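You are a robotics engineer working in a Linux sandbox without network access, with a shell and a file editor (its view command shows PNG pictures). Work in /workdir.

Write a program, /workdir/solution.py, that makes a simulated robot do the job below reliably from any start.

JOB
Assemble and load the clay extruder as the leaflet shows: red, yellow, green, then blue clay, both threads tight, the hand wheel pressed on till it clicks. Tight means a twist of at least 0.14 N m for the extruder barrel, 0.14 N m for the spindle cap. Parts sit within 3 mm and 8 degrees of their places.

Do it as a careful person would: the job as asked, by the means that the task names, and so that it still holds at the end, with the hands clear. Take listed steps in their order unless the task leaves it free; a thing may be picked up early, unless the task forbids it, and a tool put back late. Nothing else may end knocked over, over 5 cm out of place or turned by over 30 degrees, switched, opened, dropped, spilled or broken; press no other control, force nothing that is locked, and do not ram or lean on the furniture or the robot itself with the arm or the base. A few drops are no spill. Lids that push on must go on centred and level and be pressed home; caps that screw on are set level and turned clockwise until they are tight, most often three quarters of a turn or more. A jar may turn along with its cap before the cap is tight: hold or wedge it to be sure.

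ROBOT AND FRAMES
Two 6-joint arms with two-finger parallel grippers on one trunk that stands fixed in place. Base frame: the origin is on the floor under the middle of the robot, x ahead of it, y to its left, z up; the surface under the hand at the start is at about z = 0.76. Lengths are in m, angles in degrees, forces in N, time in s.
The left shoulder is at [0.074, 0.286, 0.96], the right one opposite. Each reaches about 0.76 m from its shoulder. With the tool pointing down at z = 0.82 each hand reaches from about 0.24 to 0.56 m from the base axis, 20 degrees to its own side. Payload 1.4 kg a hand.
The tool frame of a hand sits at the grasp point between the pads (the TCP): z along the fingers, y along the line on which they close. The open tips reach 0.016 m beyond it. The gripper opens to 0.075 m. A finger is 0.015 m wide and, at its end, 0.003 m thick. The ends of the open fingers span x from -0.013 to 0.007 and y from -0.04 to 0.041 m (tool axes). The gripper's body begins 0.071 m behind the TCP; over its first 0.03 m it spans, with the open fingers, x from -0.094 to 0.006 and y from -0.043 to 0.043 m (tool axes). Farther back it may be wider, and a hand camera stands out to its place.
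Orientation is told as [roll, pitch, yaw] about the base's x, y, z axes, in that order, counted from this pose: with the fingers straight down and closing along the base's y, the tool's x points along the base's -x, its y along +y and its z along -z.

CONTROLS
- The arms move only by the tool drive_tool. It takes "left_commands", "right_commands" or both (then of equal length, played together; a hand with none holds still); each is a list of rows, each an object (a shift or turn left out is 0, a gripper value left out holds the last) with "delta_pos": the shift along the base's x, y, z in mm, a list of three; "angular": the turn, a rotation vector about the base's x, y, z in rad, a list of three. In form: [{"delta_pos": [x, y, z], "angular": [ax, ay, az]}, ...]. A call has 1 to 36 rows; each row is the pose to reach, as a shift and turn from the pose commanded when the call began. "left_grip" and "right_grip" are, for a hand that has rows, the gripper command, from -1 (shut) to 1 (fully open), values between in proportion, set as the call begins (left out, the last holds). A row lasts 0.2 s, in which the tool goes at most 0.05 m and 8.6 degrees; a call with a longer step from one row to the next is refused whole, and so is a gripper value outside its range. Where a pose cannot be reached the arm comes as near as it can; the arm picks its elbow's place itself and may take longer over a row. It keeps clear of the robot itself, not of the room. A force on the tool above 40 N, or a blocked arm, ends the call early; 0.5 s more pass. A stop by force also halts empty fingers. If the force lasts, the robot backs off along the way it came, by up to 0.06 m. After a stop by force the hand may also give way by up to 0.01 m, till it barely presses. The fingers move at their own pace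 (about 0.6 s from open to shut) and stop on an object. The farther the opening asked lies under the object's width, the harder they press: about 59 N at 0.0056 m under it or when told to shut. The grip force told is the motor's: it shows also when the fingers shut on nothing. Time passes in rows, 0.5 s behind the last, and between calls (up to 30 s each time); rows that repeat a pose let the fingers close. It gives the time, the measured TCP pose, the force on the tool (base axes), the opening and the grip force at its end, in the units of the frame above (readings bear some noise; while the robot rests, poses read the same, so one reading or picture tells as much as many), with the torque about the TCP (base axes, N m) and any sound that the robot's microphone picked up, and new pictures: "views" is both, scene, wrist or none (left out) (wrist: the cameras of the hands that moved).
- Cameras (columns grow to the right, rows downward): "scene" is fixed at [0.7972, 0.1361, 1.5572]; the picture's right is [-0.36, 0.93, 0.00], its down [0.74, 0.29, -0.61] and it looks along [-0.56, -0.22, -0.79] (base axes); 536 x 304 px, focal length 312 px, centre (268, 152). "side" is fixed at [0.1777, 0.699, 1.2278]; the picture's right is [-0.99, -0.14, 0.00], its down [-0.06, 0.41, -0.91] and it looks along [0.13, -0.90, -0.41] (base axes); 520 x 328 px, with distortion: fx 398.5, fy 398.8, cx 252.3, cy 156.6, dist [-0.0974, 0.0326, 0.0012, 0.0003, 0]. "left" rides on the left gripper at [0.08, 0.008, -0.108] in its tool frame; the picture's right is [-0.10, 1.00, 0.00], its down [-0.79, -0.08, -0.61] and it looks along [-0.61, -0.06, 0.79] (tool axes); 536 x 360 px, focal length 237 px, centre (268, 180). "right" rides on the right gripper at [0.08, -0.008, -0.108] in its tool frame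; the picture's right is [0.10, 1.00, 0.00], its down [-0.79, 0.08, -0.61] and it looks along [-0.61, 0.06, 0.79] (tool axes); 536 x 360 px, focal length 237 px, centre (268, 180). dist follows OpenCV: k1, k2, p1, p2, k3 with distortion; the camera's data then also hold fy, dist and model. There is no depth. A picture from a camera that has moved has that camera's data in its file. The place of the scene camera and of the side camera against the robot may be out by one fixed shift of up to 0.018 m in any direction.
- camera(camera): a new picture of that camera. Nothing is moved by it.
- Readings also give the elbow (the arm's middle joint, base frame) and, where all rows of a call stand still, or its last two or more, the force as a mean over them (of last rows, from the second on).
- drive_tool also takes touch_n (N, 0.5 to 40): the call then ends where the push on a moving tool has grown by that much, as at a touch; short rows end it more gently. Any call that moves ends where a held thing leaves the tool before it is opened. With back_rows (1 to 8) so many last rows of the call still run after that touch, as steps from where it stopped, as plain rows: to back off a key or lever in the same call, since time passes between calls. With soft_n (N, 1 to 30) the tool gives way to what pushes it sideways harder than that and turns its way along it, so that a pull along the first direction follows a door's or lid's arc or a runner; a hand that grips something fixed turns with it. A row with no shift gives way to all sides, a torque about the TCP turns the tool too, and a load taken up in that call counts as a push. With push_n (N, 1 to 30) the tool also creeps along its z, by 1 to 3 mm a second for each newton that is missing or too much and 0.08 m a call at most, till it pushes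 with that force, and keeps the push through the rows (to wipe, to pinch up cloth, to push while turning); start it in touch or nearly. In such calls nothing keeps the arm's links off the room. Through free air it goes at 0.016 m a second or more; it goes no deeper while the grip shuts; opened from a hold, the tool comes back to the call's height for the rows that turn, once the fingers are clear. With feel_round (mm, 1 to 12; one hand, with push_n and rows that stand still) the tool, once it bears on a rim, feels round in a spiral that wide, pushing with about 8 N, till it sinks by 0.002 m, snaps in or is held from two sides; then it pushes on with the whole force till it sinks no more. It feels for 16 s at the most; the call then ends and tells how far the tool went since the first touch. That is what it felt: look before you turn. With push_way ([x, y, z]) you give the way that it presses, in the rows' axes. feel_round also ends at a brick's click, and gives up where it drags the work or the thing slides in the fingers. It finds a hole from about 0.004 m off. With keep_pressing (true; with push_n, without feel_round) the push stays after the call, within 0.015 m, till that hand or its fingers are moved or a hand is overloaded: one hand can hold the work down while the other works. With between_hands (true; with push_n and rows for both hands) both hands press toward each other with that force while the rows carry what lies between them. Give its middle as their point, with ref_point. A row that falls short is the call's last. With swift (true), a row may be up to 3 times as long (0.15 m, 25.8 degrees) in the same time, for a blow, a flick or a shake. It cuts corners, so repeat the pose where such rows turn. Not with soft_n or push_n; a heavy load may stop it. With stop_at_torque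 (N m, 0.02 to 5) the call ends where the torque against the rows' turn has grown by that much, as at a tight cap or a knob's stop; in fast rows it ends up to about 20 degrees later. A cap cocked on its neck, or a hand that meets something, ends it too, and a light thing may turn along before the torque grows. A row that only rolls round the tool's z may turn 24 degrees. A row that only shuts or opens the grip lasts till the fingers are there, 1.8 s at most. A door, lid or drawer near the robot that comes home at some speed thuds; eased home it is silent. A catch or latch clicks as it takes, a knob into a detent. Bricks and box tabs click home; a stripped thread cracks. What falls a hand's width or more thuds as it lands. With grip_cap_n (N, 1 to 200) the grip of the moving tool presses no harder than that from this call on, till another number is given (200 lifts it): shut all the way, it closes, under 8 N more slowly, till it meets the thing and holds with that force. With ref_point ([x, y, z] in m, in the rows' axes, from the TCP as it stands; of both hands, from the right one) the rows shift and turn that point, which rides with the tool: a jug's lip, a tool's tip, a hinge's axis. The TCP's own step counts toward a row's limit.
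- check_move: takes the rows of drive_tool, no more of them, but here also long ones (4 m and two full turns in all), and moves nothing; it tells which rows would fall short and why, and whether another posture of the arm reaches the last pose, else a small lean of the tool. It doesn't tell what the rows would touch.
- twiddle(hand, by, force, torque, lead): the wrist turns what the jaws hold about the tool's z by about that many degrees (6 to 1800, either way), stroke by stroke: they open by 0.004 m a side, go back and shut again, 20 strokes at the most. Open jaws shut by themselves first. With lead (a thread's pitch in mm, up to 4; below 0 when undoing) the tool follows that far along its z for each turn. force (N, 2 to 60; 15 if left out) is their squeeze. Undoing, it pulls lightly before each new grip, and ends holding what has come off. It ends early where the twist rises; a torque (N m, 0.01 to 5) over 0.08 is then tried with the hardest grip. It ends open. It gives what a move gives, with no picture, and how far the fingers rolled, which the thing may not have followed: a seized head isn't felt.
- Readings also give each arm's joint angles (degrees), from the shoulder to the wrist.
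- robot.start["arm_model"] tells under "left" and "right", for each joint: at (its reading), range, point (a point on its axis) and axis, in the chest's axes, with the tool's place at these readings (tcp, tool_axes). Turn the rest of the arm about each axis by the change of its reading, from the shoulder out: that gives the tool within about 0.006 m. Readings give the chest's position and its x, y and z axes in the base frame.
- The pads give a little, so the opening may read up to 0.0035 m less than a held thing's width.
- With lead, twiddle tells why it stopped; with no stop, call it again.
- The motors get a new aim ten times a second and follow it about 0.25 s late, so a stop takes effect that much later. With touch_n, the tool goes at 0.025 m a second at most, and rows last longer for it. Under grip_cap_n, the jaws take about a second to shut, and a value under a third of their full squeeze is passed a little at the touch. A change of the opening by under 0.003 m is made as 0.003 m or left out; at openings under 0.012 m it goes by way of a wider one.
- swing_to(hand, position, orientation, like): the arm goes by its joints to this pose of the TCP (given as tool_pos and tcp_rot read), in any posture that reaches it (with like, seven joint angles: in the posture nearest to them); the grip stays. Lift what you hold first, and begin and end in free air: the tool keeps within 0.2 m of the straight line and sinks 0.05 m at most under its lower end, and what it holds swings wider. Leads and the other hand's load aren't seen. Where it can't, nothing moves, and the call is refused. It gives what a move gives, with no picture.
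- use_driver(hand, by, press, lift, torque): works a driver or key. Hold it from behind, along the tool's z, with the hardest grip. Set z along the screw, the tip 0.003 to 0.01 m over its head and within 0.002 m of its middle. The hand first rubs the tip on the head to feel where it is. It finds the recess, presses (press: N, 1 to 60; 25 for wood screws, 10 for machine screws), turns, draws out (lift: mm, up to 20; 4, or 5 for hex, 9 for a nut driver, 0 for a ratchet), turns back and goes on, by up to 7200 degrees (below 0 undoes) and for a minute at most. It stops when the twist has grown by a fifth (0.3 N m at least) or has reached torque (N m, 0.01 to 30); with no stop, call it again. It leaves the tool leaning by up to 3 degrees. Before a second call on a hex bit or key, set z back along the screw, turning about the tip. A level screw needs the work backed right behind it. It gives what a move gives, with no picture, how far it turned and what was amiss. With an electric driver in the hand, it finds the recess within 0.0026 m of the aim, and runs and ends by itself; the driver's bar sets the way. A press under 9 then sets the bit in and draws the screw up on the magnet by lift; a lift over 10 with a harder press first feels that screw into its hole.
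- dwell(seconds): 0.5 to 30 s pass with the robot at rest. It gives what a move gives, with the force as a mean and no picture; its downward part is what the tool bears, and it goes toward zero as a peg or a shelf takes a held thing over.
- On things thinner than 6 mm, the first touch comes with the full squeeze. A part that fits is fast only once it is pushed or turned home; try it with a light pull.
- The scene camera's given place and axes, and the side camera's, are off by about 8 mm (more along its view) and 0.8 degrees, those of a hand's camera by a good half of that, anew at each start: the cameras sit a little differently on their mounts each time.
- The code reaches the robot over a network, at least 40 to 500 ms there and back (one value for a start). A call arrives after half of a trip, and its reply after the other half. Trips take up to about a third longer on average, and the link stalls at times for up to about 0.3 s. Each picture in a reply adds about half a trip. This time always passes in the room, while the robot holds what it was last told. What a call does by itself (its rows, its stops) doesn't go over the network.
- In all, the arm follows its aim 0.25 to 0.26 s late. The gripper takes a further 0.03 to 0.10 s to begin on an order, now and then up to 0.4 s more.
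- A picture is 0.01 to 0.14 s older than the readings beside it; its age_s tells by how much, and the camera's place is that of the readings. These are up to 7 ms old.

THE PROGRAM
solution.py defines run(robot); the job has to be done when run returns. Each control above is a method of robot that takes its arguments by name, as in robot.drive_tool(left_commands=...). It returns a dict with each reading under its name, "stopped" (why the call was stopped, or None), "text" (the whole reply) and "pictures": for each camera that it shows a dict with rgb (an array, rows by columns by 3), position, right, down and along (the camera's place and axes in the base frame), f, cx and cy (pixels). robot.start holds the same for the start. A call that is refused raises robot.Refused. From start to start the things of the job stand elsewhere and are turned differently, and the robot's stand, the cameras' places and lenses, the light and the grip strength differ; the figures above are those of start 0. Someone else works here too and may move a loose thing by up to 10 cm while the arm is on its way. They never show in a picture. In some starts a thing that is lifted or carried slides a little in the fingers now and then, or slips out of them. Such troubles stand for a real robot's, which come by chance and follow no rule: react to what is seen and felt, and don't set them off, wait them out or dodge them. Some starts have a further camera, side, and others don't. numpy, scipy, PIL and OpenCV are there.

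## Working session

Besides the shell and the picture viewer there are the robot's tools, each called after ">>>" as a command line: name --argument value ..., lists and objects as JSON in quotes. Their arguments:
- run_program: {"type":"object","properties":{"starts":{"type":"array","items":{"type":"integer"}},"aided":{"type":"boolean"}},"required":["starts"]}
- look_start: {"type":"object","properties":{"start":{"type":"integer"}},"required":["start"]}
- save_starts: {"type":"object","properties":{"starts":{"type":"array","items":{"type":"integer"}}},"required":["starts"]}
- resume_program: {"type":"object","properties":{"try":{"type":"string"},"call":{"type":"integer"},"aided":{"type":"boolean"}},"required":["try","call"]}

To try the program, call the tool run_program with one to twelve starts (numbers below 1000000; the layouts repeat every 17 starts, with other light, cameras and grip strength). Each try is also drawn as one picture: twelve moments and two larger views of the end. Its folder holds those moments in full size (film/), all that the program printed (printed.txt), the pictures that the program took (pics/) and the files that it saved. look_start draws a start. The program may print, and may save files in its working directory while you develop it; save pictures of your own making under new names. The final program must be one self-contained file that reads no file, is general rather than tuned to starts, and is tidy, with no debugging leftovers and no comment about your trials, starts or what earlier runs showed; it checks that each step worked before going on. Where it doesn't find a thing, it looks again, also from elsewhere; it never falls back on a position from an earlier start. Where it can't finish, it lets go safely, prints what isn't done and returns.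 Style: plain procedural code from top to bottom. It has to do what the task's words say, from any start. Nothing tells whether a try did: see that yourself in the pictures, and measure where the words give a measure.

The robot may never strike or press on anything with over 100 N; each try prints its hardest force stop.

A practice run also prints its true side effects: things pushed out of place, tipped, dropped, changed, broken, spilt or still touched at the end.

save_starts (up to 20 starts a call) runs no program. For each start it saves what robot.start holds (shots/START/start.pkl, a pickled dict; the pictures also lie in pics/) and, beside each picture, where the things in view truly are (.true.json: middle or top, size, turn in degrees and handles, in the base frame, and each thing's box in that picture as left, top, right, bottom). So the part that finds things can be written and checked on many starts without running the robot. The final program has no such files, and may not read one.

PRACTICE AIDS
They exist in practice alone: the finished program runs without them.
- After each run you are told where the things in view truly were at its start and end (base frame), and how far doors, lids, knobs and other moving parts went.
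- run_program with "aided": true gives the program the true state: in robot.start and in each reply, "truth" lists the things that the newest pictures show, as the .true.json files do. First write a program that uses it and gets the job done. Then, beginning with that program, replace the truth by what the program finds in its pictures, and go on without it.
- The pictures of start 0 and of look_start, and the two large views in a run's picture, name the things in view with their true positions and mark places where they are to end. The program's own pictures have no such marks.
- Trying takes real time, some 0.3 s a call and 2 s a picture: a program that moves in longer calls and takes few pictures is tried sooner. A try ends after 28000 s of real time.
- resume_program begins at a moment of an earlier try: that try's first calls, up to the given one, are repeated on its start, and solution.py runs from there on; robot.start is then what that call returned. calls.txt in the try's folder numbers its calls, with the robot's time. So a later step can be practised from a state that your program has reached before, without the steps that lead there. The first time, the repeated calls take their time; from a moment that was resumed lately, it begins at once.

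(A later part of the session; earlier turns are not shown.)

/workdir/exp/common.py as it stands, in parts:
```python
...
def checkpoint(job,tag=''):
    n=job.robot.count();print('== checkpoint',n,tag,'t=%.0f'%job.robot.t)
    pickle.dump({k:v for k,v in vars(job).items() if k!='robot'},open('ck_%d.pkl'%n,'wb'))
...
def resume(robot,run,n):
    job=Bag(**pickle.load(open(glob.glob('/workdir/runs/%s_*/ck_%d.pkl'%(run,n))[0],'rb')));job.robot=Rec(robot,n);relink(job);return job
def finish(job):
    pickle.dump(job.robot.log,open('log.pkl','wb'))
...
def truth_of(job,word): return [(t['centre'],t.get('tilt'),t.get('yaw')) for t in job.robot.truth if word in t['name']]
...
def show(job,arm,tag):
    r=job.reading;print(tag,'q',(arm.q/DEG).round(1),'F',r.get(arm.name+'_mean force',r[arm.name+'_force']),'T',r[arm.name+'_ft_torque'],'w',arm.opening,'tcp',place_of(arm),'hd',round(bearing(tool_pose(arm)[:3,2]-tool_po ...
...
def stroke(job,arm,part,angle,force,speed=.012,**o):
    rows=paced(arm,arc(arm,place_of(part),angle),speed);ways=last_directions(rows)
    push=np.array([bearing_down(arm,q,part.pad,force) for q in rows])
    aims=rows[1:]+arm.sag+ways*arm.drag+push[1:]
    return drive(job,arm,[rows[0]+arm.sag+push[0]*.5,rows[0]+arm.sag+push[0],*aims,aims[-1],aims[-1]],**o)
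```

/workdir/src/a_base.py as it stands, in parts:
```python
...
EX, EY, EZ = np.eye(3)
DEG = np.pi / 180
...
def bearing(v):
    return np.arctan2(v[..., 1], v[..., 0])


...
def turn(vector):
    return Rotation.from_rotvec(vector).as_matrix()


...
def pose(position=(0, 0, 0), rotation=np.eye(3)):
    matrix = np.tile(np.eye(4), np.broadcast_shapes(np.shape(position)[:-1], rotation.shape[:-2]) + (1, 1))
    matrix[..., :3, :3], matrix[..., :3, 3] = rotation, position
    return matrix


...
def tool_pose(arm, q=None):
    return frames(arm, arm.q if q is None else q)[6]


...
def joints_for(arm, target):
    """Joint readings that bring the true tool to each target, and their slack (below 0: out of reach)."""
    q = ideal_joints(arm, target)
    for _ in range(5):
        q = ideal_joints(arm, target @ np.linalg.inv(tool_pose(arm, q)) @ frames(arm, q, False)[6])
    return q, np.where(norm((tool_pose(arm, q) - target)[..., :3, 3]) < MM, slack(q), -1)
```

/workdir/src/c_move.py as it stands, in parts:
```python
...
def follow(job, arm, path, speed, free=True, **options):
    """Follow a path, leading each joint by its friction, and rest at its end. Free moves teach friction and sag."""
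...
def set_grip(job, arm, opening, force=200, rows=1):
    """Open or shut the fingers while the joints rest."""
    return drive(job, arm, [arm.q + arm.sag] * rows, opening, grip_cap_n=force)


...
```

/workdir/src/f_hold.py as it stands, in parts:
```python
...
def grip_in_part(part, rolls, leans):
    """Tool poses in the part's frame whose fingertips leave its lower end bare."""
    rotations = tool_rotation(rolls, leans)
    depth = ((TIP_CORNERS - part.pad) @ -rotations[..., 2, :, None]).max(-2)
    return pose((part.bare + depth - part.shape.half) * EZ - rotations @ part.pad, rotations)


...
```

```bash
cd /workdir && cat src/f_hold.py exp/common.py exp/e7.py build.py dev.py
```

```text
# ---------------------------------------------------------------- choosing a grip

COLOURS = ("red", "yellow", "green", "blue")
PLUG_PAD, DEEP_PAD = np.array([0.75, 0, 10]) * MM, np.array([-1, 0, 4]) * MM
TIP_CORNERS = np.array([(x, y, 15.3) for x in (-4.5, 6) for y in (-1, 1)]) * MM


def new_parts(job):
    """The parts in the order of the leaflet: their width in the fingers, the squeeze, the bare length below the fingertips."""
    kinds = ([("die", DIE, 22, 25, 4.2), ("barrel", BARREL, 27, 45, 58)] + [(name, PELLET, 19, 6, 7) for name in COLOURS]
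             + [("piston", PISTON, 20, 20, 5.5), ("cap", CAP, 39.5, 45, 1), ("wheel", WHEEL, 43.5, 45, 8)])
    job.parts = []
    for name, shape, width, squeeze, bare in kinds:
        part = new_thing(job, name, shape, pose())
        part.width, part.squeeze, part.bare = width * MM, squeeze, bare * MM
        part.plug, part.screws = among(shape, (DIE, PELLET, PISTON)), name in ("barrel", "cap")
        part.pad = DEEP_PAD if part.screws else PLUG_PAD
        job.parts.append(part)
        setattr(job, name, part)


def grip_in_part(part, rolls, leans):
    """Tool poses in the part's frame whose fingertips leave its lower end bare."""
    rotations = tool_rotation(rolls, leans)
    depth = ((TIP_CORNERS - part.pad) @ -rotations[..., 2, :, None]).max(-2)
    return pose((part.bare + depth - part.shape.half) * EZ - rotations @ part.pad, rotations)


def seat_of(job, part):
    """The pose of the mouth, boss or tip that the part's lower end goes onto, as far as it is known by now."""
    boss = world_pose(job.stand) @ pose(EZ * BOSS_TOP)
    barrel = world_pose(job.barrel) if job.barrel.state == "fitted" else boss @ pose(EZ * (BARREL.half - BARREL_DEPTH))
    mouth = barrel @ pose(EZ * BARREL.half)
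    cap = world_pose(job.cap) if job.cap.state == "fitted" else mouth @ pose(EZ * (CAP.half - CAP_DEPTH))
    return {"die": boss, "barrel": boss, "wheel": cap @ pose(EZ * CAP.half)}.get(part.name, mouth)


BARREL_DEPTH, CAP_DEPTH = 0.013, 0.012


def postures_over(job, arm, part, grip, bottom, headings):
    """Joints that hold the part upright over this point at each heading, and how good each posture is."""
    turns = turn(np.multiply.outer(headings - bearing(grip[:3, 2] - grip[:3, 0]), EZ))
    q, room = joints_for(arm, pose(bottom + EZ * part.shape.half, turns) @ grip)
    return q, np.where(room > 3 * DEG, np.minimum(room / (20 * DEG), 1) - 0.25 * abs(q[:, 4]) - 0.1 * abs(q[:, 5]), -9)


def seat_merit(job, arm, part, grip):
    """The best heading at which this grip can bring the part to its seat, and how good that is (below 0: it cannot)."""
    seat = seat_of(job, part)[:3, 3]
    headings = bearing(seat - arm.base) + np.arange(-50, 51, 10) * DEG
    q, merit = postures_over(job, arm, part, grip, seat + EZ * 0.025, headings)
    if part.screws:
        merit = np.minimum(merit, postures_over(job, arm, part, grip, seat, headings - 45 * DEG)[1] + 0.3)
    q = postures_over(job, arm, part, grip, seat - EZ * 0.01, headings)[0]
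    fitted = [job.stand] + [other for other in job.parts if other.state == "fitted"]
    gap = clearance(job, arm, q, hand_balls(part.width + 0.02), fitted, [other_arm(job, arm), part])
    merit = np.where(gap > 0.008, merit - 20 * np.maximum(0.02 - gap, 0), -9)
    return headings[merit.argmax()], merit.max()


def possible_grips(job, arm, part, matrix):
    """The grips that the arm can take on the part at this pose, best first."""
    grips = []
    rolls, leans = (grid.ravel() * DEG for grid in np.meshgrid(np.arange(0, 360, 7.5), np.arange(-130, 131, 5)))
    for flip in (np.eye(4), pose(rotation=np.diag([1.0, -1, -1])))[:1 + part.plug]:
        in_part = grip_in_part(part, rolls, leans)
        tools = matrix @ flip @ in_part
        likely = np.flatnonzero((abs(tools[:, 2, 1]) < 0.2) & (tools[:, 2, 2] < -0.6) & (tools[:, 2, 0] < 0.55))
        q, room = joints_for(arm, tools[likely])
        high, high_room = joints_for(arm, shifted(tools[likely], EZ * 0.05))
        room = np.minimum(room, high_room)
        likely, q, room = likely[room > 3 * DEG], q[room > 3 * DEG], room[room > 3 * DEG]
        if not len(likely):
            continue
        opening = min(part.width + 0.022, OPEN)
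        gap = clearance(job, arm, q, hand_balls(opening), [job.board], [part, other_arm(job, arm)])
        tips = (TIP_CORNERS + np.sign(TIP_CORNERS) * EY * opening / 2) @ tools[likely, :3, :3].transpose(0, 2, 1)
        over_floor = height_over_floor(job, tips + tools[likely, None, :3, 3]).min(1)
        merit = (np.minimum(room / (20 * DEG), 1) + 50 * np.minimum(gap, 0.02) - 3 * abs(tools[likely, 2, 1])
                 - 0.2 * abs(q[:, 4]) - 0.1 * abs(q[:, 5]))
        grips += [Bag(arm=arm, flip=flip, in_part=in_part[i], lean=leans[i], q=joints, merit=value)
                  for i, joints, value, ok in zip(likely, q, merit, (gap > 0.004) & (over_floor > 1.5 * MM)) if ok]
    return sorted(grips, key=lambda grip: -grip.merit)


def seat_merits(job, part):
    """For each arm and each lean of the tool against the part's axis, how well it serves at the seat."""
    leans = np.arange(0, 106, 5)
    return {(arm.name, lean): seat_merit(job, arm, part, grip_in_part(part, 0.0, lean * DEG))[1] - abs(lean - 25) / 100
            for arm in job.arms for lean in leans}


def best_grip(job, part, matrix, merits):
    """The best grip with which the part can go from this pose straight to its seat, or None."""
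    grips = [grip for arm in job.arms for grip in possible_grips(job, arm, part, matrix)]
    for grip in grips:
        grip.merit += merits.get((grip.arm.name, round(grip.lean / DEG)), -9)
    best = max(grips, key=lambda grip: grip.merit, default=None)
    return best if best is not None and best.merit > -3 else None


# ---------------------------------------------------------------- taking hold

def tool_for(part, grip):
    return world_pose(part) @ grip.flip @ grip.in_part


def nudge_onto(job, arm, miss, tolerance):
    """Pulse the fine joints until miss() gives a (point, shift, way) whose shift is small enough."""
    for _ in range(7):
        point, shift, way = miss()
        if norm(shift[:2]) < tolerance:
            return True
        nudge(job, arm, point, level(shift), way)
    return False


def pick(job, part, grip):
    """Come down round the part, close on it and lift it."""
    arm = grip.arm
    opening = min(part.width + 0.022, OPEN)

    def miss():
        pad = apply(tool_pose(arm), part.pad)
        return pad, apply(tool_for(part, grip), part.pad) - pad, EZ

    travel(job, arm, joints_for(arm, shifted(tool_for(part, grip), EZ * 0.055))[0], opening=opening, grip_cap_n=200)
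    if not shows(look(job, arm, [part]), part):
        raise Trouble("the %s is not where it was" % part.name)
    for attempt in range(6):
        slide(job, arm, shifted(tool_for(part, grip), EZ * 0.0), 0.012)
        if attempt == 0:
            look(job, arm, [part])
        if norm(miss()[1][:2]) < 7 * MM:
            nudge_onto(job, arm, miss, 1.5 * MM)
        shift = miss()[1]
        if norm(shift[:2]) < 2.5 * MM and abs(shift[2]) < min(0.4 * part.bare, 3 * MM) + 3 * MM * part.screws:
            break
        slide(job, arm, shifted(tool_for(part, grip), EZ * 0.025), 0.015)
    reading = set_grip(job, arm, 0, part.squeeze, 6)
    take_in_hand(job, arm, part, grip.flip)
    slide(job, arm, shifted(tool_pose(arm), EZ * 0.06), 0.02)
    if not -4.5 * MM < arm.opening - part.width < 3 * MM:
        raise Trouble("the fingers closed to %.0f mm, not on the %s" % (arm.opening / MM, part.name))


def take_in_hand(job, arm, part, flip):
    """The closing fingers centre the part between them and turn it parallel to them."""
    tool = tool_pose(arm)
    held = inverse(tool) @ world_pose(part) @ flip
    held = pose(held[:3, 3] * [1, 0, 1], turn(least_turn(held[:3, 2], held[:3, 2] * [1, 0, 1])) @ held[:3, :3])
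    put(job, part, "held", arm, tool @ held, np.array([1.5, 0.3, 1.5]) * MM, np.array([0.7, 3, 0.7]) * DEG, tool[:3, :3])
    arm.held = part


# ---------------------------------------------------------------- bringing a part to its seat

SHOULDER = np.eye(6)[1]


def lower_end(part):
    return apply(world_pose(part), -EZ * part.shape.half)


def landing(job, arm, part, height):
    """The joints and the part's pose if the shoulder alone lowered the part's end to this height."""
    q = arm.q
    for _ in range(3):
        end = apply(tool_pose(arm, q) @ part.pose, -EZ * part.shape.half)
        q = q + SHOULDER * (height - end[2]) / jacobian(arm, end, q)[2, 1]
    return q, tool_pose(arm, q) @ part.pose


def lower_to(job, arm, part, height, speed=0.006, **options):
    return follow(job, arm, joint_line(arm.q, landing(job, arm, part, height)[0]), speed, **options)


def align(job, arm, part, tolerance):
    """Bring the held part just over its seat, such that a dip of the shoulder sets it in."""
    def miss():
        seat = seat_of(job, part)[:3, 3]
        end, way = apply(landing(job, arm, part, seat[2])[1], -EZ * part.shape.half), jacobian(arm, lower_end(part))[:3, 1]
        return lower_end(part), seat - end, way

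    def approach():
        seat = seat_of(job, part)[:3, 3]
        q = postures_over(job, arm, part, inverse(part.pose), seat, np.array([facing_at_seat]))[0][0]
        return q - SHOULDER * 0.035 / norm(level(seat - arm.base))

    facing_at_seat, merit = seat_merit(job, arm, part, inverse(part.pose))
    if merit < -3:
        raise Trouble("the %s cannot reach its seat as it is held" % part.name)
    travel(job, arm, approach())
    watch_from_side(job, arm, seat_of(job, part)[:3, 3])
    for _ in range(10):
        views = [look(job, one, [part]) for one in (arm, other_arm(job, arm))]
        if not any(shows(view, part) for view in views):
            raise Trouble("the %s does not show in the fingers" % part.name)
        seat = seat_of(job, part)[:3, 3]
        gap, off = lower_end(part)[2] - seat[2], norm(miss()[1])
        tilt = angle_between(landing(job, arm, part, seat[2])[1][:3, 2], EZ)
        note("align", part.name, gap / MM, miss()[1] / MM, tilt / DEG)
        if off > 7 * MM or tilt > 3 * DEG:
            follow(job, arm, joint_line(arm.q, approach() + np.array([0, -3, 2, -3, 0, 0]) * DEG), 0.02)
            follow(job, arm, joint_line(arm.q, approach()), 0.012)
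        elif gap < 0.014 and off < tolerance:
            return
        elif gap >= 0.014:
            lower_to(job, arm, part, seat[2] + 0.009, 0.012)
        if norm(miss()[1]) < 7 * MM:
            nudge_onto(job, arm, miss, 0.6 * tolerance)
    raise Trouble("the %s would not line up with its seat" % part.name)


def note(*words):
    print(*[np.round(w, 2) if not isinstance(w, str) else w for w in words])
import pickle, time, json, glob, os, traceback
np.set_printoptions(precision=4,suppress=True,linewidth=170)
class Rec:
    def __init__(s,robot,n0=0):
        s.robot=robot;s.start=robot.start;s.log=[];s.truth={};s.n0=n0;s.t=0
    def __getattr__(s,name):
        def call(**k):
            r=getattr(s.robot,name)(**k)
            e={kk:v for kk,v in r.items() if kk not in('text','pictures')}
            s.log.append(dict(call=name,args=k,r=e,n=s.n0+len(s.log)+1));s.t=r.get('time_s',s.t)
            if r.get('stopped'): print('  STOP',name,r['stopped'])
            ex=[l for l in r['text'].split('\n') if l and not l.startswith(('left','right','chest','time_s'))]
            if ex and name!='camera': print('  TEXT',ex)
            if r.get('truth'): s.truth=r['truth']
            return r
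        return call
    def count(s): return s.n0+len(s.log)
def checkpoint(job,tag=''):
    n=job.robot.count();print('== checkpoint',n,tag,'t=%.0f'%job.robot.t)
    pickle.dump({k:v for k,v in vars(job).items() if k!='robot'},open('ck_%d.pkl'%n,'wb'))
def relink(job):
    for t in job.things:
        t.shape=dict(die=DIE,barrel=BARREL,piston=PISTON,cap=CAP,wheel=WHEEL,stand=STAND,mat=MAT,**{c:PELLET for c in COLOURS}).get(t.name)
def resume(robot,run,n):
    job=Bag(**pickle.load(open(glob.glob('/workdir/runs/%s_*/ck_%d.pkl'%(run,n))[0],'rb')));job.robot=Rec(robot,n);relink(job);return job
def finish(job):
    pickle.dump(job.robot.log,open('log.pkl','wb'))
def true_things(S):
    out={}
    for f in sorted(glob.glob('/workdir/shots/%d/pics/*.true.json'%(S%17))):
        for t in json.load(open(f))['things']: out[(t['name'],tuple(t['centre']))]=t
    return list(out.values())
def truth_of(job,word): return [(t['centre'],t.get('tilt'),t.get('yaw')) for t in job.robot.truth if word in t['name']]
def ax(yaw,tilt): return heading(yaw*DEG)*np.sin(tilt*DEG)+EZ*np.cos(tilt*DEG)
_look=look
def look(job,arm,parts=(),view=None):
    c=None;t=time.process_time()
    view=take_view(job,arm) if view is None else view
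    n=job.robot.count();c0=view.camera;before=[world_pose(p) for p in parts]
    pickle.dump(({k:v for k,v in vars(job).items() if k!='robot'},view.rgb.astype(np.uint8),view.f,arm.name,[p.name for p in parts]),open('look_%d.pkl'%n,'wb'))
    v=_look(job,arm,parts,view)
    print('  look',n,arm.name,{k:round(float(x),2) for k,x in v.support.items()},(twist_between(c0,v.camera)/[MM,MM,MM,DEG,DEG,DEG]).round(1),[((place_of(p)-b[:3,3])/MM).round(1) for p,b in zip(parts,before)],'%.1fs'%(time.process_time()-t))
    im=cv2.resize(v.rgb.astype(np.uint8),None,fx=2,fy=2,interpolation=cv2.INTER_CUBIC)
    for th in scenery(job)+list(parts):
        for u in project(v,seen_edges(job,v,th,world_pose(th),v.camera)[:,:3]): cv2.circle(im,(int(u[0]*2+1),int(u[1]*2+1)),1,(255,0,255),-1)
    cv2.imwrite('look_%d.jpg'%n,im[::-1,::-1,::-1]);return v
def exp_job(robot,S,poses):
    T=true_things(S);st=[t for t in T if t['name']=='extruder stand'][0]
    job=Bag(robot=Rec(robot),random=np.random.default_rng(0),cov=np.zeros((0,0)),things=[])
    job.arms=[new_arm(job,robot.start,h) for h in HANDS]
    job.board=new_thing(job,'mat',MAT,pose([st['centre'][0]-.05,st['centre'][1],BOARD_TOP]))
    job.stand=new_thing(job,'stand',STAND,pose([*st['centre'][:2],BOARD_TOP]));job.stand.state='loose'
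    new_parts(job)
    for name,m in poses.items():
        put(job,getattr(job,name),'loose',None,m,np.array([4,4,.3])*MM,np.array([1,1,8])*DEG)
    for arm in job.arms:
        v=new_view(job,arm,robot.start['pictures'][arm.name]);accept(job,v,search(job,v,new_fit(job,v,[arm]),(5,3,2)))
    return job
def calibrate(job,arm,N=4):
    Q=viewpoints(job,arm,place_of(job.stand)+[0,0,.02],.2,.33);Q=Q[(tool_pose(arm,Q)@arm.camera.pose)[:,2,3]>.93];Q=Q[tool_pose(arm,Q)[:,2,3]>.9]
    done=[]
    for i in range(N):
        q=Q[np.argmax(np.min([norm((Q-d)*[2,1,1,1,1,.5]) for d in done],0))] if done else Q[np.argmin(abs(Q[:,4:]).sum(1))]
        done.append(q);travel(job,arm,q);print('err',((arm.q-q)/DEG).round(1));look(job,arm)
    travel(job,arm,rest_joints(arm))
POSES10=dict(die=pose([.332,-.037,.7745]),red=pose([.436,-.088,.778]),yellow=pose([.342,.085,.778]),green=pose([.303,.038,.778]),blue=pose([.335,.146,.778]),
  piston=pose([.362,.293,.776]),wheel=pose([.351,-.278,.782]),barrel=along_axis([.416,.244,.788],ax(88,95)),cap=along_axis([.512,-.156,.783],ax(75,107)))
def show(job,arm,tag):
    r=job.reading;print(tag,'q',(arm.q/DEG).round(1),'F',r.get(arm.name+'_mean force',r[arm.name+'_force']),'T',r[arm.name+'_ft_torque'],'w',arm.opening,'tcp',place_of(arm),'hd',round(bearing(tool_pose(arm)[:3,2]-tool_pose(arm)[:3,0])/DEG,1))
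def arc(arm,pivot,angle,drop=0):
    t=np.linspace(0,1,2+int(abs(angle)/(3*DEG)))
    q,room=joints_for(arm,np.array([shifted(swung(tool_pose(arm),pivot,EZ*angle*s),-EZ*drop*s) for s in t]))
    assert room.min()>-2*DEG,room
    return q
def stroke(job,arm,part,angle,force,speed=.012,**o):
    rows=paced(arm,arc(arm,place_of(part),angle),speed);ways=last_directions(rows)
    push=np.array([bearing_down(arm,q,part.pad,force) for q in rows])
    aims=rows[1:]+arm.sag+ways*arm.drag+push[1:]
    return drive(job,arm,[rows[0]+arm.sag+push[0]*.5,rows[0]+arm.sag+push[0],*aims,aims[-1],aims[-1]],**o)
def run(robot):
    job=resume(robot,'013',97);L,R=job.arms;arm=L;o=R;part=job.barrel
    def tell(tag):
        show(job,arm,tag);job.robot.camera(camera='scene');print('   ',truth_of(job,'barrel'),truth_of(job,'stand'))
    try:
        travel(job,R,rest_joints(R))
        stroke(job,arm,part,-20*DEG,5);tell('s')
        stroke(job,arm,part,-25*DEG,5);tell('s')
        for k in range(4):
            set_grip(job,arm,part.width,200,1) if False else drive(job,arm,[arm.q+arm.sag],)
            set_grip(job,arm,.055,200,2);tell('open')
            axis=place_of(job.stand)
            T=tool_pose(arm);h=bearing(T[:3,2]-T[:3,0]);target=bearing(axis-arm.base)+45*DEG
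            follow(job,arm,arc(arm,axis,wrapped(target-h)),.03)
            doubt(job,job.stand,np.array([2,2,0])*MM,np.array([0,0,2])*DEG)
            set_grip(job,arm,0,45,6);tell('shut')
            for i in range(3):
                stroke(job,arm,job.stand and Bag(name='x',parent=None,pose=pose(axis),pad=part.pad),-30*DEG,5);tell('s')
            checkpoint(job,'stroke %d'%k)
    except Exception: traceback.print_exc(file=__import__('sys').stdout)
    finish(job)
import sys,glob
files=sorted(glob.glob('/workdir/src/[a-x]_*.py'))+sys.argv[1:]
open('/workdir/solution.py','w').write('\n\n'.join(open(f).read().rstrip('\n')+'\n' for f in files))
import glob
for f in sorted(glob.glob('/workdir/src/[a-x]_*.py')): exec(compile(open(f).read(),f,'exec'))
import pickle,time,sys
np.set_printoptions(precision=4,suppress=True,linewidth=170)
def draw(im,uv,col,sc=1):
    for u in uv:
        if abs(u).max()<5000: cv2.circle(im,(int((u[0]+.5)*sc),int((u[1]+.5)*sc)),1,col,-1)
def up(view,sc=1): return cv2.resize(view.rgb.astype(np.uint8),None,fx=sc,fy=sc,interpolation=cv2.INTER_CUBIC)
def sheet(ims,cols,name='v/a.png'):
    H=max(i.shape[0] for i in ims);W=max(i.shape[1] for i in ims)
    ims=[np.pad(i,((0,H-i.shape[0]),(0,W-i.shape[1]),(0,0))) for i in ims]
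    while len(ims)%cols: ims.append(ims[0]*0)
    cv2.imwrite(name,np.vstack([np.hstack(ims[i:i+cols]) for i in range(0,len(ims),cols)])[:,:,::-1])
def crop(im,u,r):
    p=np.pad(im,((r,r),(r,r),(0,0)));x=int(np.clip(u[0],0,im.shape[1]));y=int(np.clip(u[1],0,im.shape[0]));return p[y:y+2*r,x:x+2*r].copy()
def blank_job(st):
    job=Bag(random=np.random.default_rng(0),cov=np.zeros((0,0)),things=[]);job.arms=[new_arm(job,st,h) for h in HANDS];return job
def start(S): return pickle.load(open('/workdir/shots/%d/start.pkl'%S,'rb'))
def relink(job):
    for t in job.things:
        t.shape=dict(die=DIE,barrel=BARREL,piston=PISTON,cap=CAP,wheel=WHEEL,stand=STAND,mat=MAT,**{c:PELLET for c in COLOURS}).get(t.name)
def rundir(run): return glob.glob('/workdir/runs/%s_start%s'%(tuple(run.split(':')) if ':' in run else (run,'*')))[0]
def view_of(job,arm,rgb,f):
    c=frames(arm,arm.q,False)[6]@arm.mount
    return new_view(job,arm,dict(rgb=rgb,f=f,cx=268,cy=180,position=c[:3,3],right=c[:3,0],down=c[:3,1],along=c[:3,2]))
def load_look(run,n):
    d,rgb,f,hand,names=pickle.load(open(rundir(run)+'/look_%d.pkl'%n,'rb'));job=Bag(**d);relink(job);arm=job.arms[HANDS.index(hand)]
    return job,arm,view_of(job,arm,rgb,f),[getattr(job,x) for x in names]
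def load_ck(run,n):
    job=Bag(**pickle.load(open(rundir(run)+'/ck_%d.pkl'%n,'rb')));relink(job);return job
def load_log(run): return pickle.load(open(rundir(run)+'/log.pkl','rb'))
```

View /workdir/start0/pics/000_scene.png

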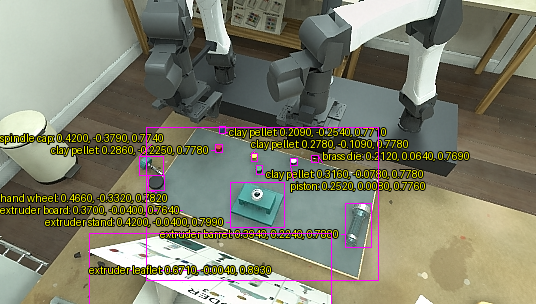

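```bash
cd /workdir && ls runs runs/014*; tail -50 runs/014*/printed.txt | cut -c1-260; cat exp/e6.py; cat exp/e4.py
```

```text
runs:
002_start1
003_start0
004_start10
005_start10
006_start10
007_start10
008_start10
009_start10
010_start10
011_start10
012_start10
013_start10
014_start10

runs/014_start10:
calls.txt
ck_114.pkl
ck_126.pkl
ck_138.pkl
ck_150.pkl
film
film.png
log.pkl
pics
printed.txt
solution.py
s q [ -28.6   23.6   32.8 -120.7  -23.9  -10.2] F [-8.15, 3.92, 6.64] T [0.0, -0.09, 0.18] w 0.027 tcp [0.4679 0.0109 0.8884] hd -55.8
    [([0.47, 0.01, 0.875], 0, -172.0)] [([0.47, 0.01, 0.799], 0, -90.0)]
s q [-22.3  30.5  17.6 -98.3 -51.1 -32.4] F [-9.94, 4.69, 7.13] T [0.1, -0.37, 0.16] w 0.027 tcp [0.4664 0.0127 0.8886] hd -81.6
    [([0.47, 0.01, 0.875], 0, 162.0)] [([0.47, 0.01, 0.799], 0, -90.0)]
open q [-22.3  30.3  17.5 -98.5 -51.3 -32.4] F [-3.5, 1.4, -1.0] T [0.0, 0.06, -0.01] w 0.0551 tcp [0.4667 0.0117 0.8908] hd -81.9
    [([0.47, 0.01, 0.875], 0, 162.0)] [([0.47, 0.01, 0.799], 0, -90.0)]
shut q [-49.   29.2  17.  -96.   52.   35.6] F [-0.12, -0.11, -0.3] T [-0.04, -0.04, 0.03] w 0.0274 tcp [0.4708 0.0063 0.8968] hd 10.2
    [([0.47, 0.01, 0.875], 0, 162.0)] [([0.47, 0.01, 0.799], 0, -90.0)]
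s q [ -41.2   21.8   33.9 -120.9   19.9   10.5] F [5.05, -5.46, 0.62] T [0.02, -0.14, 0.13] w 0.0274 tcp [0.4693 0.008  0.8954] hd -20.1
    [([0.47, 0.01, 0.875], 0, 133.0)] [([0.47, 0.01, 0.799], 0, -90.0)]
s q [ -30.5   21.9   34.4 -121.7  -17.    -6.8] F [-6.82, 3.12, 6.27] T [-0.04, -0.14, 0.15] w 0.0274 tcp [0.4672 0.0107 0.893 ] hd -50.2
    [([0.47, 0.01, 0.875], 0, 103.0)] [([0.47, 0.01, 0.799], 0, -90.0)]
s q [-22.4  29.3  18.3 -98.6 -50.  -31.4] F [-8.32, 3.13, 6.8] T [0.13, -0.19, 0.14] w 0.0274 tcp [0.4664 0.0138 0.8932] hd -80.5
    [([0.47, 0.01, 0.874], 0, 73.0)] [([0.47, 0.01, 0.799], 0, -90.0)]
== checkpoint 114 stroke 0 t=197
open q [-22.4  29.2  18.2 -98.5 -50.1 -31.5] F [1.8, -0.8, 0.0] T [0.04, 0.04, -0.03] w 0.0551 tcp [0.4666 0.0132 0.8953] hd -80.8
    [([0.47, 0.009, 0.874], 0, 73.0)] [([0.47, 0.009, 0.799], 0, -90.0)]
shut q [-49.2  28.8  16.1 -93.2  51.7  36.7] F [-0.67, 1.33, -0.1] T [-0.03, -0.04, 0.04] w 0.027 tcp [0.468  0.0056 0.899 ] hd 10.2
    [([0.47, 0.009, 0.874], 0, 73.0)] [([0.47, 0.009, 0.799], 0, -90.0)]
s q [ -41.3   20.9   33.8 -119.1   19.8   10.7] F [5.13, -5.34, 2.12] T [0.12, 0.14, 0.12] w 0.027 tcp [0.4668 0.0088 0.8976] hd -20.2
    [([0.47, 0.01, 0.874], 0, 43.0)] [([0.47, 0.01, 0.799], 0, -90.0)]
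s q [ -30.3   21.1   34.5 -120.5  -17.2   -7. ] F [-5.72, 2.74, 6.09] T [0.0, -0.04, 0.17] w 0.027 tcp [0.4656 0.013  0.8953] hd -50.3
    [([0.47, 0.01, 0.874], 0, 13.0)] [([0.47, 0.01, 0.799], 0, -90.0)]
s q [-22.2  28.7  18.5 -97.8 -49.9 -31.7] F [-7.58, 2.2, 6.4] T [0.18, -0.07, 0.16] w 0.027 tcp [0.4659 0.0167 0.8956] hd -80.3
    [([0.47, 0.009, 0.874], 0, -17.0)] [([0.47, 0.009, 0.799], 0, -90.0)]
== checkpoint 126 stroke 1 t=220
open q [-22.5  28.6  18.3 -97.6 -50.4 -31.7] F [-0.1, 0.9, -0.6] T [-0.06, 0.05, -0.02] w 0.0551 tcp [0.4635 0.0134 0.8978] hd -81.0
    [([0.47, 0.009, 0.874], 0, -19.0)] [([0.47, 0.009, 0.799], 0, -90.0)]
shut q [-49.4  28.7  16.3 -93.4  51.9  36.3] F [-0.05, -0.06, -0.22] T [0.02, -0.12, 0.06] w 0.0274 tcp [0.4664 0.0048 0.8997] hd 9.8
    [([0.47, 0.009, 0.874], 0, -19.0)] [([0.47, 0.009, 0.799], 0, -90.0)]
s q [ -41.6   20.7   33.9 -119.    20.6   10.7] F [4.93, -4.93, 1.81] T [0.07, 0.03, 0.16] w 0.0274 tcp [0.4659 0.0092 0.8984] hd -19.8
    [([0.47, 0.009, 0.874], 0, -48.0)] [([0.47, 0.009, 0.799], 0, -90.0)]
s q [ -30.4   20.8   34.2 -119.4  -16.9   -7.3] F [-8.22, 4.43, 7.17] T [-0.04, -0.2, 0.16] w 0.0274 tcp [0.4652 0.0137 0.8962] hd -50.2
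    [([0.47, 0.009, 0.874], 0, -78.0)] [([0.47, 0.009, 0.799], 0, -90.0)]
s q [-22.2  28.7  17.4 -95.4 -49.6 -32.9] F [-8.77, 3.58, 6.12] T [0.02, -0.24, 0.15] w 0.0274 tcp [0.4659 0.0174 0.8963] hd -80.6
    [([0.47, 0.009, 0.873], 0, -108.0)] [([0.47, 0.009, 0.799], 0, -90.0)]
== checkpoint 138 stroke 2 t=244
open q [-22.3  28.5  17.4 -95.7 -49.7 -32.7] F [-1.8, 0.9, -0.1] T [-0.01, -0.04, 0.0] w 0.0551 tcp [0.4659 0.0158 0.8982] hd -80.8
    [([0.47, 0.009, 0.873], 0, -108.0)] [([0.47, 0.009, 0.799], 0, -90.0)]
shut q [-49.3  28.3  15.6 -91.4  51.2  37.2] F [0.4, -0.23, -0.16] T [-0.06, 0.02, 0.01] w 0.0274 tcp [0.4656 0.0051 0.9016] hd 10.0
    [([0.47, 0.009, 0.873], 0, -109.0)] [([0.47, 0.009, 0.799], 0, -90.0)]
s q [ -41.4   20.2   33.3 -116.9   19.8   11. ] F [5.28, -5.14, 1.45] T [0.11, -0.01, 0.16] w 0.0274 tcp [0.4646 0.0095 0.9   ] hd -20.1
    [([0.47, 0.009, 0.873], 0, -138.0)] [([0.47, 0.009, 0.799], 0, -90.0)]
s q [ -30.5   20.3   33.4 -117.1  -16.8   -7.4] F [-7.65, 3.73, 6.14] T [-0.11, -0.29, 0.14] w 0.0274 tcp [0.4643 0.0142 0.8979] hd -50.2
    [([0.47, 0.009, 0.873], 0, -168.0)] [([0.47, 0.009, 0.799], 0, -90.0)]
s q [-22.3  28.3  16.4 -92.7 -48.9 -33.7] F [-8.48, 3.1, 5.79] T [0.04, -0.29, 0.13] w 0.0274 tcp [0.4655 0.0185 0.8983] hd -80.5
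    [([0.47, 0.009, 0.873], 0, 162.0)] [([0.47, 0.009, 0.799], 0, -90.0)]
== checkpoint 150 stroke 3 t=268
def show(job,arm,tag):
    r=job.reading;print(tag,'q',(arm.q/DEG).round(1),'F',r.get(arm.name+'_mean force',r[arm.name+'_force']),'T',r[arm.name+'_ft_torque'],'w',arm.opening,'tcp',place_of(arm),'hd',round(bearing(tool_pose(arm)[:3,2]-tool_pose(arm)[:3,0])/DEG,1))
def run(robot):
    job=resume(robot,'010',55);L,R=job.arms
    try:
        put(job,job.die,'fitted',job.stand,world_pose(job.stand)@pose(EZ*BOSS_TOP),np.ones(3)*.2*MM,np.zeros(3))
        part=job.barrel
        put(job,part,'loose',None,along_axis([.437,.246,.788],ax(88,95)),np.array([5,5,.5])*MM,np.array([1,1,10])*DEG)
        put(job,job.cap,'loose',None,along_axis([.513,-.157,.783],ax(75,107)),np.array([5,5,.5])*MM,np.array([1,1,10])*DEG)
        go_and_face(job,L,np.array([place_of(part)]),.15,.22,lambda e:unit(e-place_of(part))[:,2],[part]);look(job,L,[part])
        print(place_of(part),bearing(axis_of(part))/DEG,np.arccos(axis_of(part)[2])/DEG)
        g=best_grip(job,part,world_pose(part),seat_merits(job,part));print(g.arm.name,g.lean/DEG,g.q/DEG,g.merit);arm=g.arm;o=other_arm(job,arm)
        pick(job,part,g);print('width',g.arm.opening);checkpoint(job,'picked')
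        align(job,g.arm,part,.7*MM);print(truth_of(job,'barrel'),truth_of(job,'stand'),place_of(part));checkpoint(job,'aligned');show(job,arm,'aligned')
        for d in (3,8,14):
            lower_to(job,g.arm,part,seat_of(job,part)[2,3]-d*MM,free=False);show(job,arm,'low');print(lower_end(part))
            look(job,o,[part]);print(truth_of(job,'barrel'),truth_of(job,'stand'));checkpoint(job,'low')
    except Exception: traceback.print_exc(file=__import__('sys').stdout)
    finish(job)
def run(robot):
    job=exp_job(robot,10,POSES10)
    try:
        for arm in job.arms: travel(job,arm,rest_joints(arm))
        for arm in job.arms: calibrate(job,arm)
        checkpoint(job,'calibrated')
        part=job.die;g=best_grip(job,part,world_pose(part),seat_merits(job,part));print(g.arm.name,g.lean/DEG,g.q/DEG,g.merit)
        pick(job,part,g);print('width',g.arm.opening);checkpoint(job,'picked')
        align(job,g.arm,part,.7*MM);print(truth_of(job,'die'),truth_of(job,'stand'),place_of(part));checkpoint(job,'aligned')
        r=lower_to(job,g.arm,part,seat_of(job,part)[2,3]-part.bare-2*MM,free=False);print(r[g.arm.name+'_force'],lower_end(part))
        look(job,other_arm(job,g.arm),[part]);print(truth_of(job,'die'),truth_of(job,'stand'))
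        set_grip(job,g.arm,part.width+.014,rows=3);g.arm.held=None;part.state='lost'
        slide(job,g.arm,shifted(tool_pose(g.arm),EZ*.05),.02);look(job,g.arm);print(truth_of(job,'die'),truth_of(job,'stand'));checkpoint(job,'die in')
    except Exception: traceback.print_exc(file=__import__('sys').stdout)
    finish(job)
```

```bash
cd /workdir && cat > exp/e8.py <<'EOF'
def run(robot):
    job=resume(robot,'014',150);L,R=job.arms;arm=L;o=R;part=job.barrel
    def tell(tag):
        show(job,arm,tag);job.robot.camera(camera='scene');print('   ',truth_of(job,'barrel'),truth_of(job,'stand'))
    try:
        axis=np.array([.47,.009,.873])
        def ideal(h): return pose(axis,turn(EZ*h))@grip_in_part(part,0.,65*DEG)
        for k in range(5):
            set_grip(job,arm,.055,200,2);tell('open')
            T=tool_pose(arm);h=bearing(T[:3,2]-T[:3,0]);target=bearing(axis-arm.base)+45*DEG
            q,room=joints_for(arm,np.array([ideal(x) for x in np.linspace(h,target,30)]))
            follow(job,arm,q,.03)
            set_grip(job,arm,0,45,6);tell('shut')
            for i in range(6):
                stroke(job,arm,Bag(name='x',parent=None,pose=pose(axis),pad=part.pad),-15*DEG,5);tell('s')
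            checkpoint(job,'stroke %d'%k)
            if abs(truth_of(job,'stand')[0][2]+90)>8: break
    except Exception: traceback.print_exc(file=__import__('sys').stdout)
    finish(job)
EOF
python build.py exp/common.py exp/e8.py; tail -3 runs/014*/calls.txt
```

```text
148 263.9 s camera
149 268.3 s drive_tool
150 268.6 s camera
```

>>> resume_program --try "014_start10" --call 150 --aided true

```text
start 10: the program ran to its end; ended at 419 s after 85 calls; force stops 0; side effects: ext barrel is still touched; picture: runs/015_start10/film.png
truly, at the start (base frame, m): brass die middle [0.332, -0.037, 0.774], turned 174.0 degrees; clay pellet middle [0.436, -0.088, 0.778], turned 75.0 degrees; clay pellet middle [0.342, 0.085, 0.778], turned 78.0 degrees; clay pellet middle [0.303, 0.038, 0.778], turned 2.0 degrees; clay pellet middle [0.335, 0.146, 0.778], turned -7.0 degrees; piston middle [0.362, 0.293, 0.776], turned 60.0 degrees; extruder barrel middle [0.416, 0.244, 0.788], turned 92.0 degrees; spindle cap middle [0.512, -0.156, 0.783], turned 75.0 degrees; hand wheel middle [0.351, -0.278, 0.782], turned -65.0 degrees; extruder board middle [0.42, 0.01, 0.764], turned -90.0 degrees; extruder stand middle [0.47, 0.01, 0.799], turned -90.0 degrees; extruder leaflet middle [0.7, -0.003, 0.893], turned -86.0 degrees
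truly, at the end (base frame, m): brass die middle [0.471, 0.009, 0.829], turned -169.0 degrees; clay pellet middle [0.436, -0.089, 0.778], turned 75.0 degrees; clay pellet middle [0.342, 0.084, 0.778], turned 78.0 degrees; clay pellet middle [0.303, 0.038, 0.778], turned 2.0 degrees; clay pellet middle [0.335, 0.145, 0.778], turned -7.0 degrees; piston middle [0.362, 0.292, 0.776], turned 60.0 degrees; extruder barrel middle [0.471, 0.008, 0.87], turned 57.0 degrees; spindle cap middle [0.514, -0.157, 0.783], turned 60.0 degrees; hand wheel middle [0.351, -0.279, 0.782], turned -65.0 degrees; extruder stand middle [0.471, 0.008, 0.799], turned -91.0 degrees; extruder board middle [0.42, 0.009, 0.764], turned -90.0 degrees; extruder leaflet middle [0.7, -0.003, 0.893], turned -86.0 degrees; kneaded clay lump middle [0.879, -0.02, 0.773]; burnt clay offcut middle [0.76, -0.29, 0.766], turned -90.0 degrees; bead board middle [0.415, 0.038, 0.455], turned -90.0 degrees
3.13] T [-0.05, 0.09, 0.15] w 0.027 tcp [0.4656 0.0108 0.8894] hd -35.3
    [([0.47, 0.009, 0.871], 0, -163.0)] [([0.47, 0.009, 0.799], 0, -91.0)]
s q [ -30.3   22.3   33.9 -119.8  -17.7   -7.1] F [-9.26, 5.53, 8.82] T [-0.04, -0.18, 0.12] w 0.027 tcp [0.4653 0.0126 0.8872] hd -50.4
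    [([0.47, 0.009, 0.871], 0, -178.0)] [([0.47, 0.009, 0.799], 0, -91.0)]
s q [ -25.4   25.3   27.7 -111.6  -35.6  -18.3] F [-8.73, 4.49, 8.85] T [0.3, -0.15, 0.14] w 0.027 tcp [0.4655 0.0152 0.887 ] hd -66.1
    [([0.47, 0.009, 0.871], 0, 166.0)] [([0.47, 0.009, 0.799], 0, -91.0)]
s q [-22.   30.6  16.3 -94.5 -51.  -34.3] F [-8.87, 3.45, 8.51] T [0.32, -0.23, 0.14] w 0.027 tcp [0.466  0.0168 0.8873] hd -81.9
    [([0.471, 0.009, 0.871], 0, 150.0)] [([0.47, 0.009, 0.799], 0, -91.0)]
== checkpoint 218 stroke 3 t=388
open q [-22.2  32.5  16.4 -94.  -50.8 -34.2] F [4.7, -0.7, -2.1] T [0.0, 0.14, -0.03] w 0.0551 tcp [0.4612 0.0174 0.87  ] hd -81.1
    [([0.47, 0.009, 0.871], 0, 150.0)] [([0.47, 0.009, 0.799], 0, -91.0)]
shut q [-49.   29.4  17.7 -95.7  49.9  36.4] F [0.34, 0.27, -0.09] T [0.06, 0.1, 0.0] w 0.027 tcp [0.4664 0.0042 0.8878] hd 9.1
    [([0.47, 0.009, 0.871], 0, 148.0)] [([0.47, 0.008, 0.799], 0, -91.0)]
s q [ -45.7   25.    28.1 -111.7   35.8   21.9] F [4.28, -4.9, 1.87] T [0.01, -0.06, 0.14] w 0.027 tcp [0.4662 0.0057 0.8866] hd -5.4
    [([0.47, 0.008, 0.871], 0, 134.0)] [([0.47, 0.008, 0.799], 0, -91.0)]
s q [ -41.1   22.4   34.1 -120.2   18.9   11.1] F [2.9, -3.77, 2.68] T [-0.03, 0.01, 0.14] w 0.0266 tcp [0.466  0.0081 0.886 ] hd -20.4
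    [([0.47, 0.008, 0.871], 0, 119.0)] [([0.47, 0.008, 0.799], 0, -91.0)]
s q [ -35.7   21.5   36.3 -123.2    0.7    2. ] F [2.06, -2.61, 3.88] T [0.06, 0.16, 0.14] w 0.0266 tcp [0.4655 0.0107 0.8858] hd -35.3
    [([0.47, 0.008, 0.871], 0, 104.0)] [([0.47, 0.008, 0.799], 0, -91.0)]
s q [ -30.2   22.8   34.2 -120.7  -17.8   -7.2] F [-8.36, 4.83, 7.78] T [-0.17, -0.24, 0.16] w 0.0266 tcp [0.4652 0.0128 0.8841] hd -50.6
    [([0.47, 0.008, 0.871], 0, 88.0)] [([0.47, 0.008, 0.799], 0, -91.0)]
s q [ -25.4   25.7   27.9 -112.2  -35.6  -18.5] F [-8.38, 4.26, 8.58] T [0.2, -0.14, 0.12] w 0.0266 tcp [0.4655 0.0149 0.8841] hd -66.2
    [([0.471, 0.008, 0.87], 0, 73.0)] [([0.471, 0.008, 0.799], 0, -91.0)]
s q [-22.1  30.8  16.7 -95.2 -50.6 -34.1] F [-8.57, 3.22, 6.47] T [0.09, -0.24, 0.13] w 0.0266 tcp [0.466  0.0164 0.8845] hd -81.6
    [([0.471, 0.008, 0.87], 0, 57.0)] [([0.471, 0.008, 0.799], 0, -91.0)]
== checkpoint 235 stroke 4 t=418
```

```bash
cd /workdir && sed -i "s/resume(robot,'014',150)/resume(robot,'015',235)/; s/            set_grip(job,arm,.055,200,2);tell('open')/            drive(job,arm,[arm.q+arm.sag]);set_grip(job,arm,.055,200,2);tell('open')/; s/axis=np.array(\[.47,.009,.873\])/axis=np.array([.471,.008,.870])/; s/range(5)/range(4)/" exp/e8.py && python build.py exp/common.py exp/e8.py; tail -2 runs/015*/calls.txt; grep -v "^ *\[(" runs/015*/printed.txt | cut -c1-200 | head -40
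```

```text
234 418.3 s drive_tool
235 418.5 s camera
open q [-22.2  29.5  16.5 -91.4 -49.  -33.6] F [-0.5, 0.1, -3.3] T [0.03, 0.08, 0.0] w 0.0551 tcp [0.4608 0.0212 0.8859] hd -79.6
shut q [-48.7  28.9  17.3 -95.1  49.9  36.4] F [-0.21, 1.2, -0.21] T [-0.06, -0.08, 0.0] w 0.0274 tcp [0.4681 0.0052 0.8926] hd 9.5
s q [ -45.5   24.4   27.8 -110.9   35.4   21.8] F [5.48, -5.59, 2.01] T [0.07, 0.28, 0.15] w 0.0274 tcp [0.4672 0.006  0.8915] hd -5.5
s q [ -40.9   21.8   33.5 -119.    18.8   11.3] F [4.57, -4.45, 1.44] T [0.0, -0.01, 0.15] w 0.0274 tcp [0.4674 0.0081 0.8912] hd -20.1
s q [ -35.6   20.9   35.6 -121.8    0.8    2.3] F [4.55, -4.13, 1.4] T [0.01, 0.0, 0.14] w 0.0274 tcp [0.4668 0.0105 0.8909] hd -35.0
s q [ -30.3   22.1   33.2 -118.6  -17.4   -7. ] F [-7.26, 3.39, 5.81] T [-0.1, -0.21, 0.16] w 0.027 tcp [0.4661 0.0126 0.889 ] hd -50.2
s q [ -25.7   25.    27.1 -110.2  -34.6  -18.1] F [-7.6, 2.96, 5.75] T [-0.13, -0.2, 0.12] w 0.027 tcp [0.4658 0.0145 0.8889] hd -65.4
s q [-22.4  30.   16.3 -93.9 -49.4 -33.6] F [-7.42, 1.91, 5.47] T [-0.12, -0.23, 0.13] w 0.027 tcp [0.4662 0.0162 0.8893] hd -80.7
== checkpoint 167 stroke 0 t=298
open q [-22.5  31.4  16.2 -92.6 -49.5 -33.6] F [4.0, -1.1, -2.5] T [0.07, 0.08, -0.03] w 0.0551 tcp [0.4608 0.0174 0.8758] hd -80.2
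shut q [-49.   29.3  17.  -94.6  50.5  36.5] F [0.87, 0.73, -0.17] T [0.02, -0.06, 0.06] w 0.027 tcp [0.4673 0.0047 0.8917] hd 9.5
s q [ -45.7   24.6   27.7 -111.    35.9   21.6] F [6.01, -5.37, 1.15] T [0.06, -0.08, 0.14] w 0.027 tcp [0.4669 0.0059 0.8905] hd -5.6
s q [ -41.1   22.    33.7 -119.4   19.1   10.9] F [4.68, -4.91, 2.08] T [0.07, 0.09, 0.17] w 0.027 tcp [0.4666 0.0083 0.89  ] hd -20.4
s q [ -35.7   21.    36.  -122.6    0.9    1.7] F [4.31, -3.9, 2.61] T [0.07, 0.23, 0.18] w 0.027 tcp [0.4662 0.0107 0.8899] hd -35.4
s q [ -30.3   22.2   34.  -120.1  -17.5   -7.3] F [-6.95, 3.45, 6.25] T [-0.24, -0.27, 0.15] w 0.027 tcp [0.4656 0.0126 0.8877] hd -50.5
s q [ -25.5   25.2   27.8 -111.8  -35.4  -18.5] F [-8.31, 4.23, 7.73] T [0.08, -0.21, 0.12] w 0.027 tcp [0.4653 0.0144 0.8877] hd -66.3
s q [-22.2  30.2  16.7 -95.  -50.4 -34.1] F [-7.62, 2.81, 5.87] T [-0.08, -0.18, 0.14] w 0.027 tcp [0.4658 0.0161 0.8881] hd -81.7
== checkpoint 184 stroke 1 t=328
open q [-22.3  30.8  16.6 -93.5 -51.3 -34.1] F [-0.9, 0.0, -0.2] T [-0.02, 0.09, -0.05] w 0.0551 tcp [0.4594 0.0157 0.8825] hd -81.8
shut q [-49.   29.1  17.7 -95.3  50.3  36.5] F [0.03, 1.01, -0.2] T [0.0, -0.01, 0.02] w 0.027 tcp [0.466  0.0053 0.8902] hd 9.4
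s q [ -45.6   24.5   28.2 -111.3   35.7   21.7] F [4.25, -5.02, 1.96] T [0.07, -0.07, 0.16] w 0.027 tcp [0.4658 0.0067 0.8889] hd -5.6
s q [ -41.    21.8   34.2 -119.7   18.6   10.8] F [3.87, -4.59, 1.84] T [0.0, 0.02, 0.17] w 0.027 tcp [0.4652 0.0089 0.8888] hd -20.7
s q [ -35.6   21.    36.4 -122.8    0.5    1.7] F [4.38, -4.23, 2.7] T [0.16, 0.21, 0.15] w 0.027 tcp [0.4648 0.0115 0.8885] hd -35.6
s q [ -30.1   22.3   34.3 -120.2  -18.    -7.5] F [-8.67, 5.16, 7.05] T [-0.2, -0.26, 0.17] w 0.027 tcp [0.4645 0.0136 0.8863] hd -50.9
s q [ -25.2   25.3   27.7 -111.4  -36.1  -19. ] F [-8.73, 4.49, 7.26] T [-0.03, -0.26, 0.19] w 0.027 tcp [0.465  0.0161 0.8866] hd -66.7
s q [-21.9  30.6  16.2 -94.  -51.1 -35.1] F [-8.32, 2.82, 7.09] T [0.1, -0.23, 0.13] w 0.027 tcp [0.4659 0.018  0.8867] hd -82.2
== checkpoint 201 stroke 2 t=358
open q [-21.8  31.2  16.1 -92.8 -51.2 -35.2] F [0.6, -0.6, -1.3] T [0.06, 0.1, -0.02] w 0.0551 tcp [0.4629 0.0196 0.8807] hd -81.8
shut q [-48.8  29.   17.5 -95.   49.8  36.4] F [0.46, 0.75, -0.17] T [0.1, 0.02, 0.05] w 0.027 tcp [0.4669 0.0054 0.8911] hd 9.2
s q [ -45.5   24.5   27.8 -110.8   35.5   21.9] F [3.72, -4.5, 2.41] T [0.03, -0.03, 0.14] w 0.027 tcp [0.4666 0.0066 0.8899] hd -5.5
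s q [ -41.    21.9   33.8 -119.1   18.6   11.1] F [2.94, -3.85, 3.0] T [0.05, 0.09, 0.15] w 0.027 tcp [0.4659 0.0082 0.8893] hd -20.6
s q [ -35.7   21.    35.9 -122.2    0.8    2. ] F [3.23, -2.9, 3.13] T [-0.05, 0.09, 0.15] w 0.027 tcp [0.4656 0.0108 0.8894] hd -35.3
s q [ -30.3   22.3   33.9 -119.8  -17.7   -7.1] F [-9.26, 5.53, 8.82] T [-0.04, -0.18, 0.12] w 0.027 tcp [0.4653 0.0126 0.8872] hd -50.4
s q [ -25.4   25.3   27.7 -111.6  -35.6  -18.3] F [-8.73, 4.49, 8.85] T [0.3, -0.15, 0.14] w 0.027 tcp [0.4655 0.0152 0.887 ] hd -66.1
s q [-22.   30.6  16.3 -94.5 -51.  -34.3] F [-8.87, 3.45, 8.51] T [0.32, -0.23, 0.14] w 0.027 tcp [0.466  0.0168 0.8873] hd -81.9
== checkpoint 218 stroke 3 t=388
open q [-22.2  32.5  16.4 -94.  -50.8 -34.2] F [4.7, -0.7, -2.1] T [0.0, 0.14, -0.03] w 0.0551 tcp [0.4612 0.0174 0.87  ] hd -81.1
shut q [-49.   29.4  17.7 -95.7  49.9  36.4] F [0.34, 0.27, -0.09] T [0.06, 0.1, 0.0] w 0.027 tcp [0.4664 0.0042 0.8878] hd 9.1
s q [ -45.7   25.    28.1 -111.7   35.8   21.9] F [4.28, -4.9, 1.87] T [0.01, -0.06, 0.14] w 0.027 tcp [0.4662 0.0057 0.8866] hd -5.4
s q [ -41.1   22.4   34.1 -120.2   18.9   11.1] F [2.9, -3.77, 2.68] T [-0.03, 0.01, 0.14] w 0.0266 tcp [0.466  0.0081 0.886 ] hd -20.4
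```

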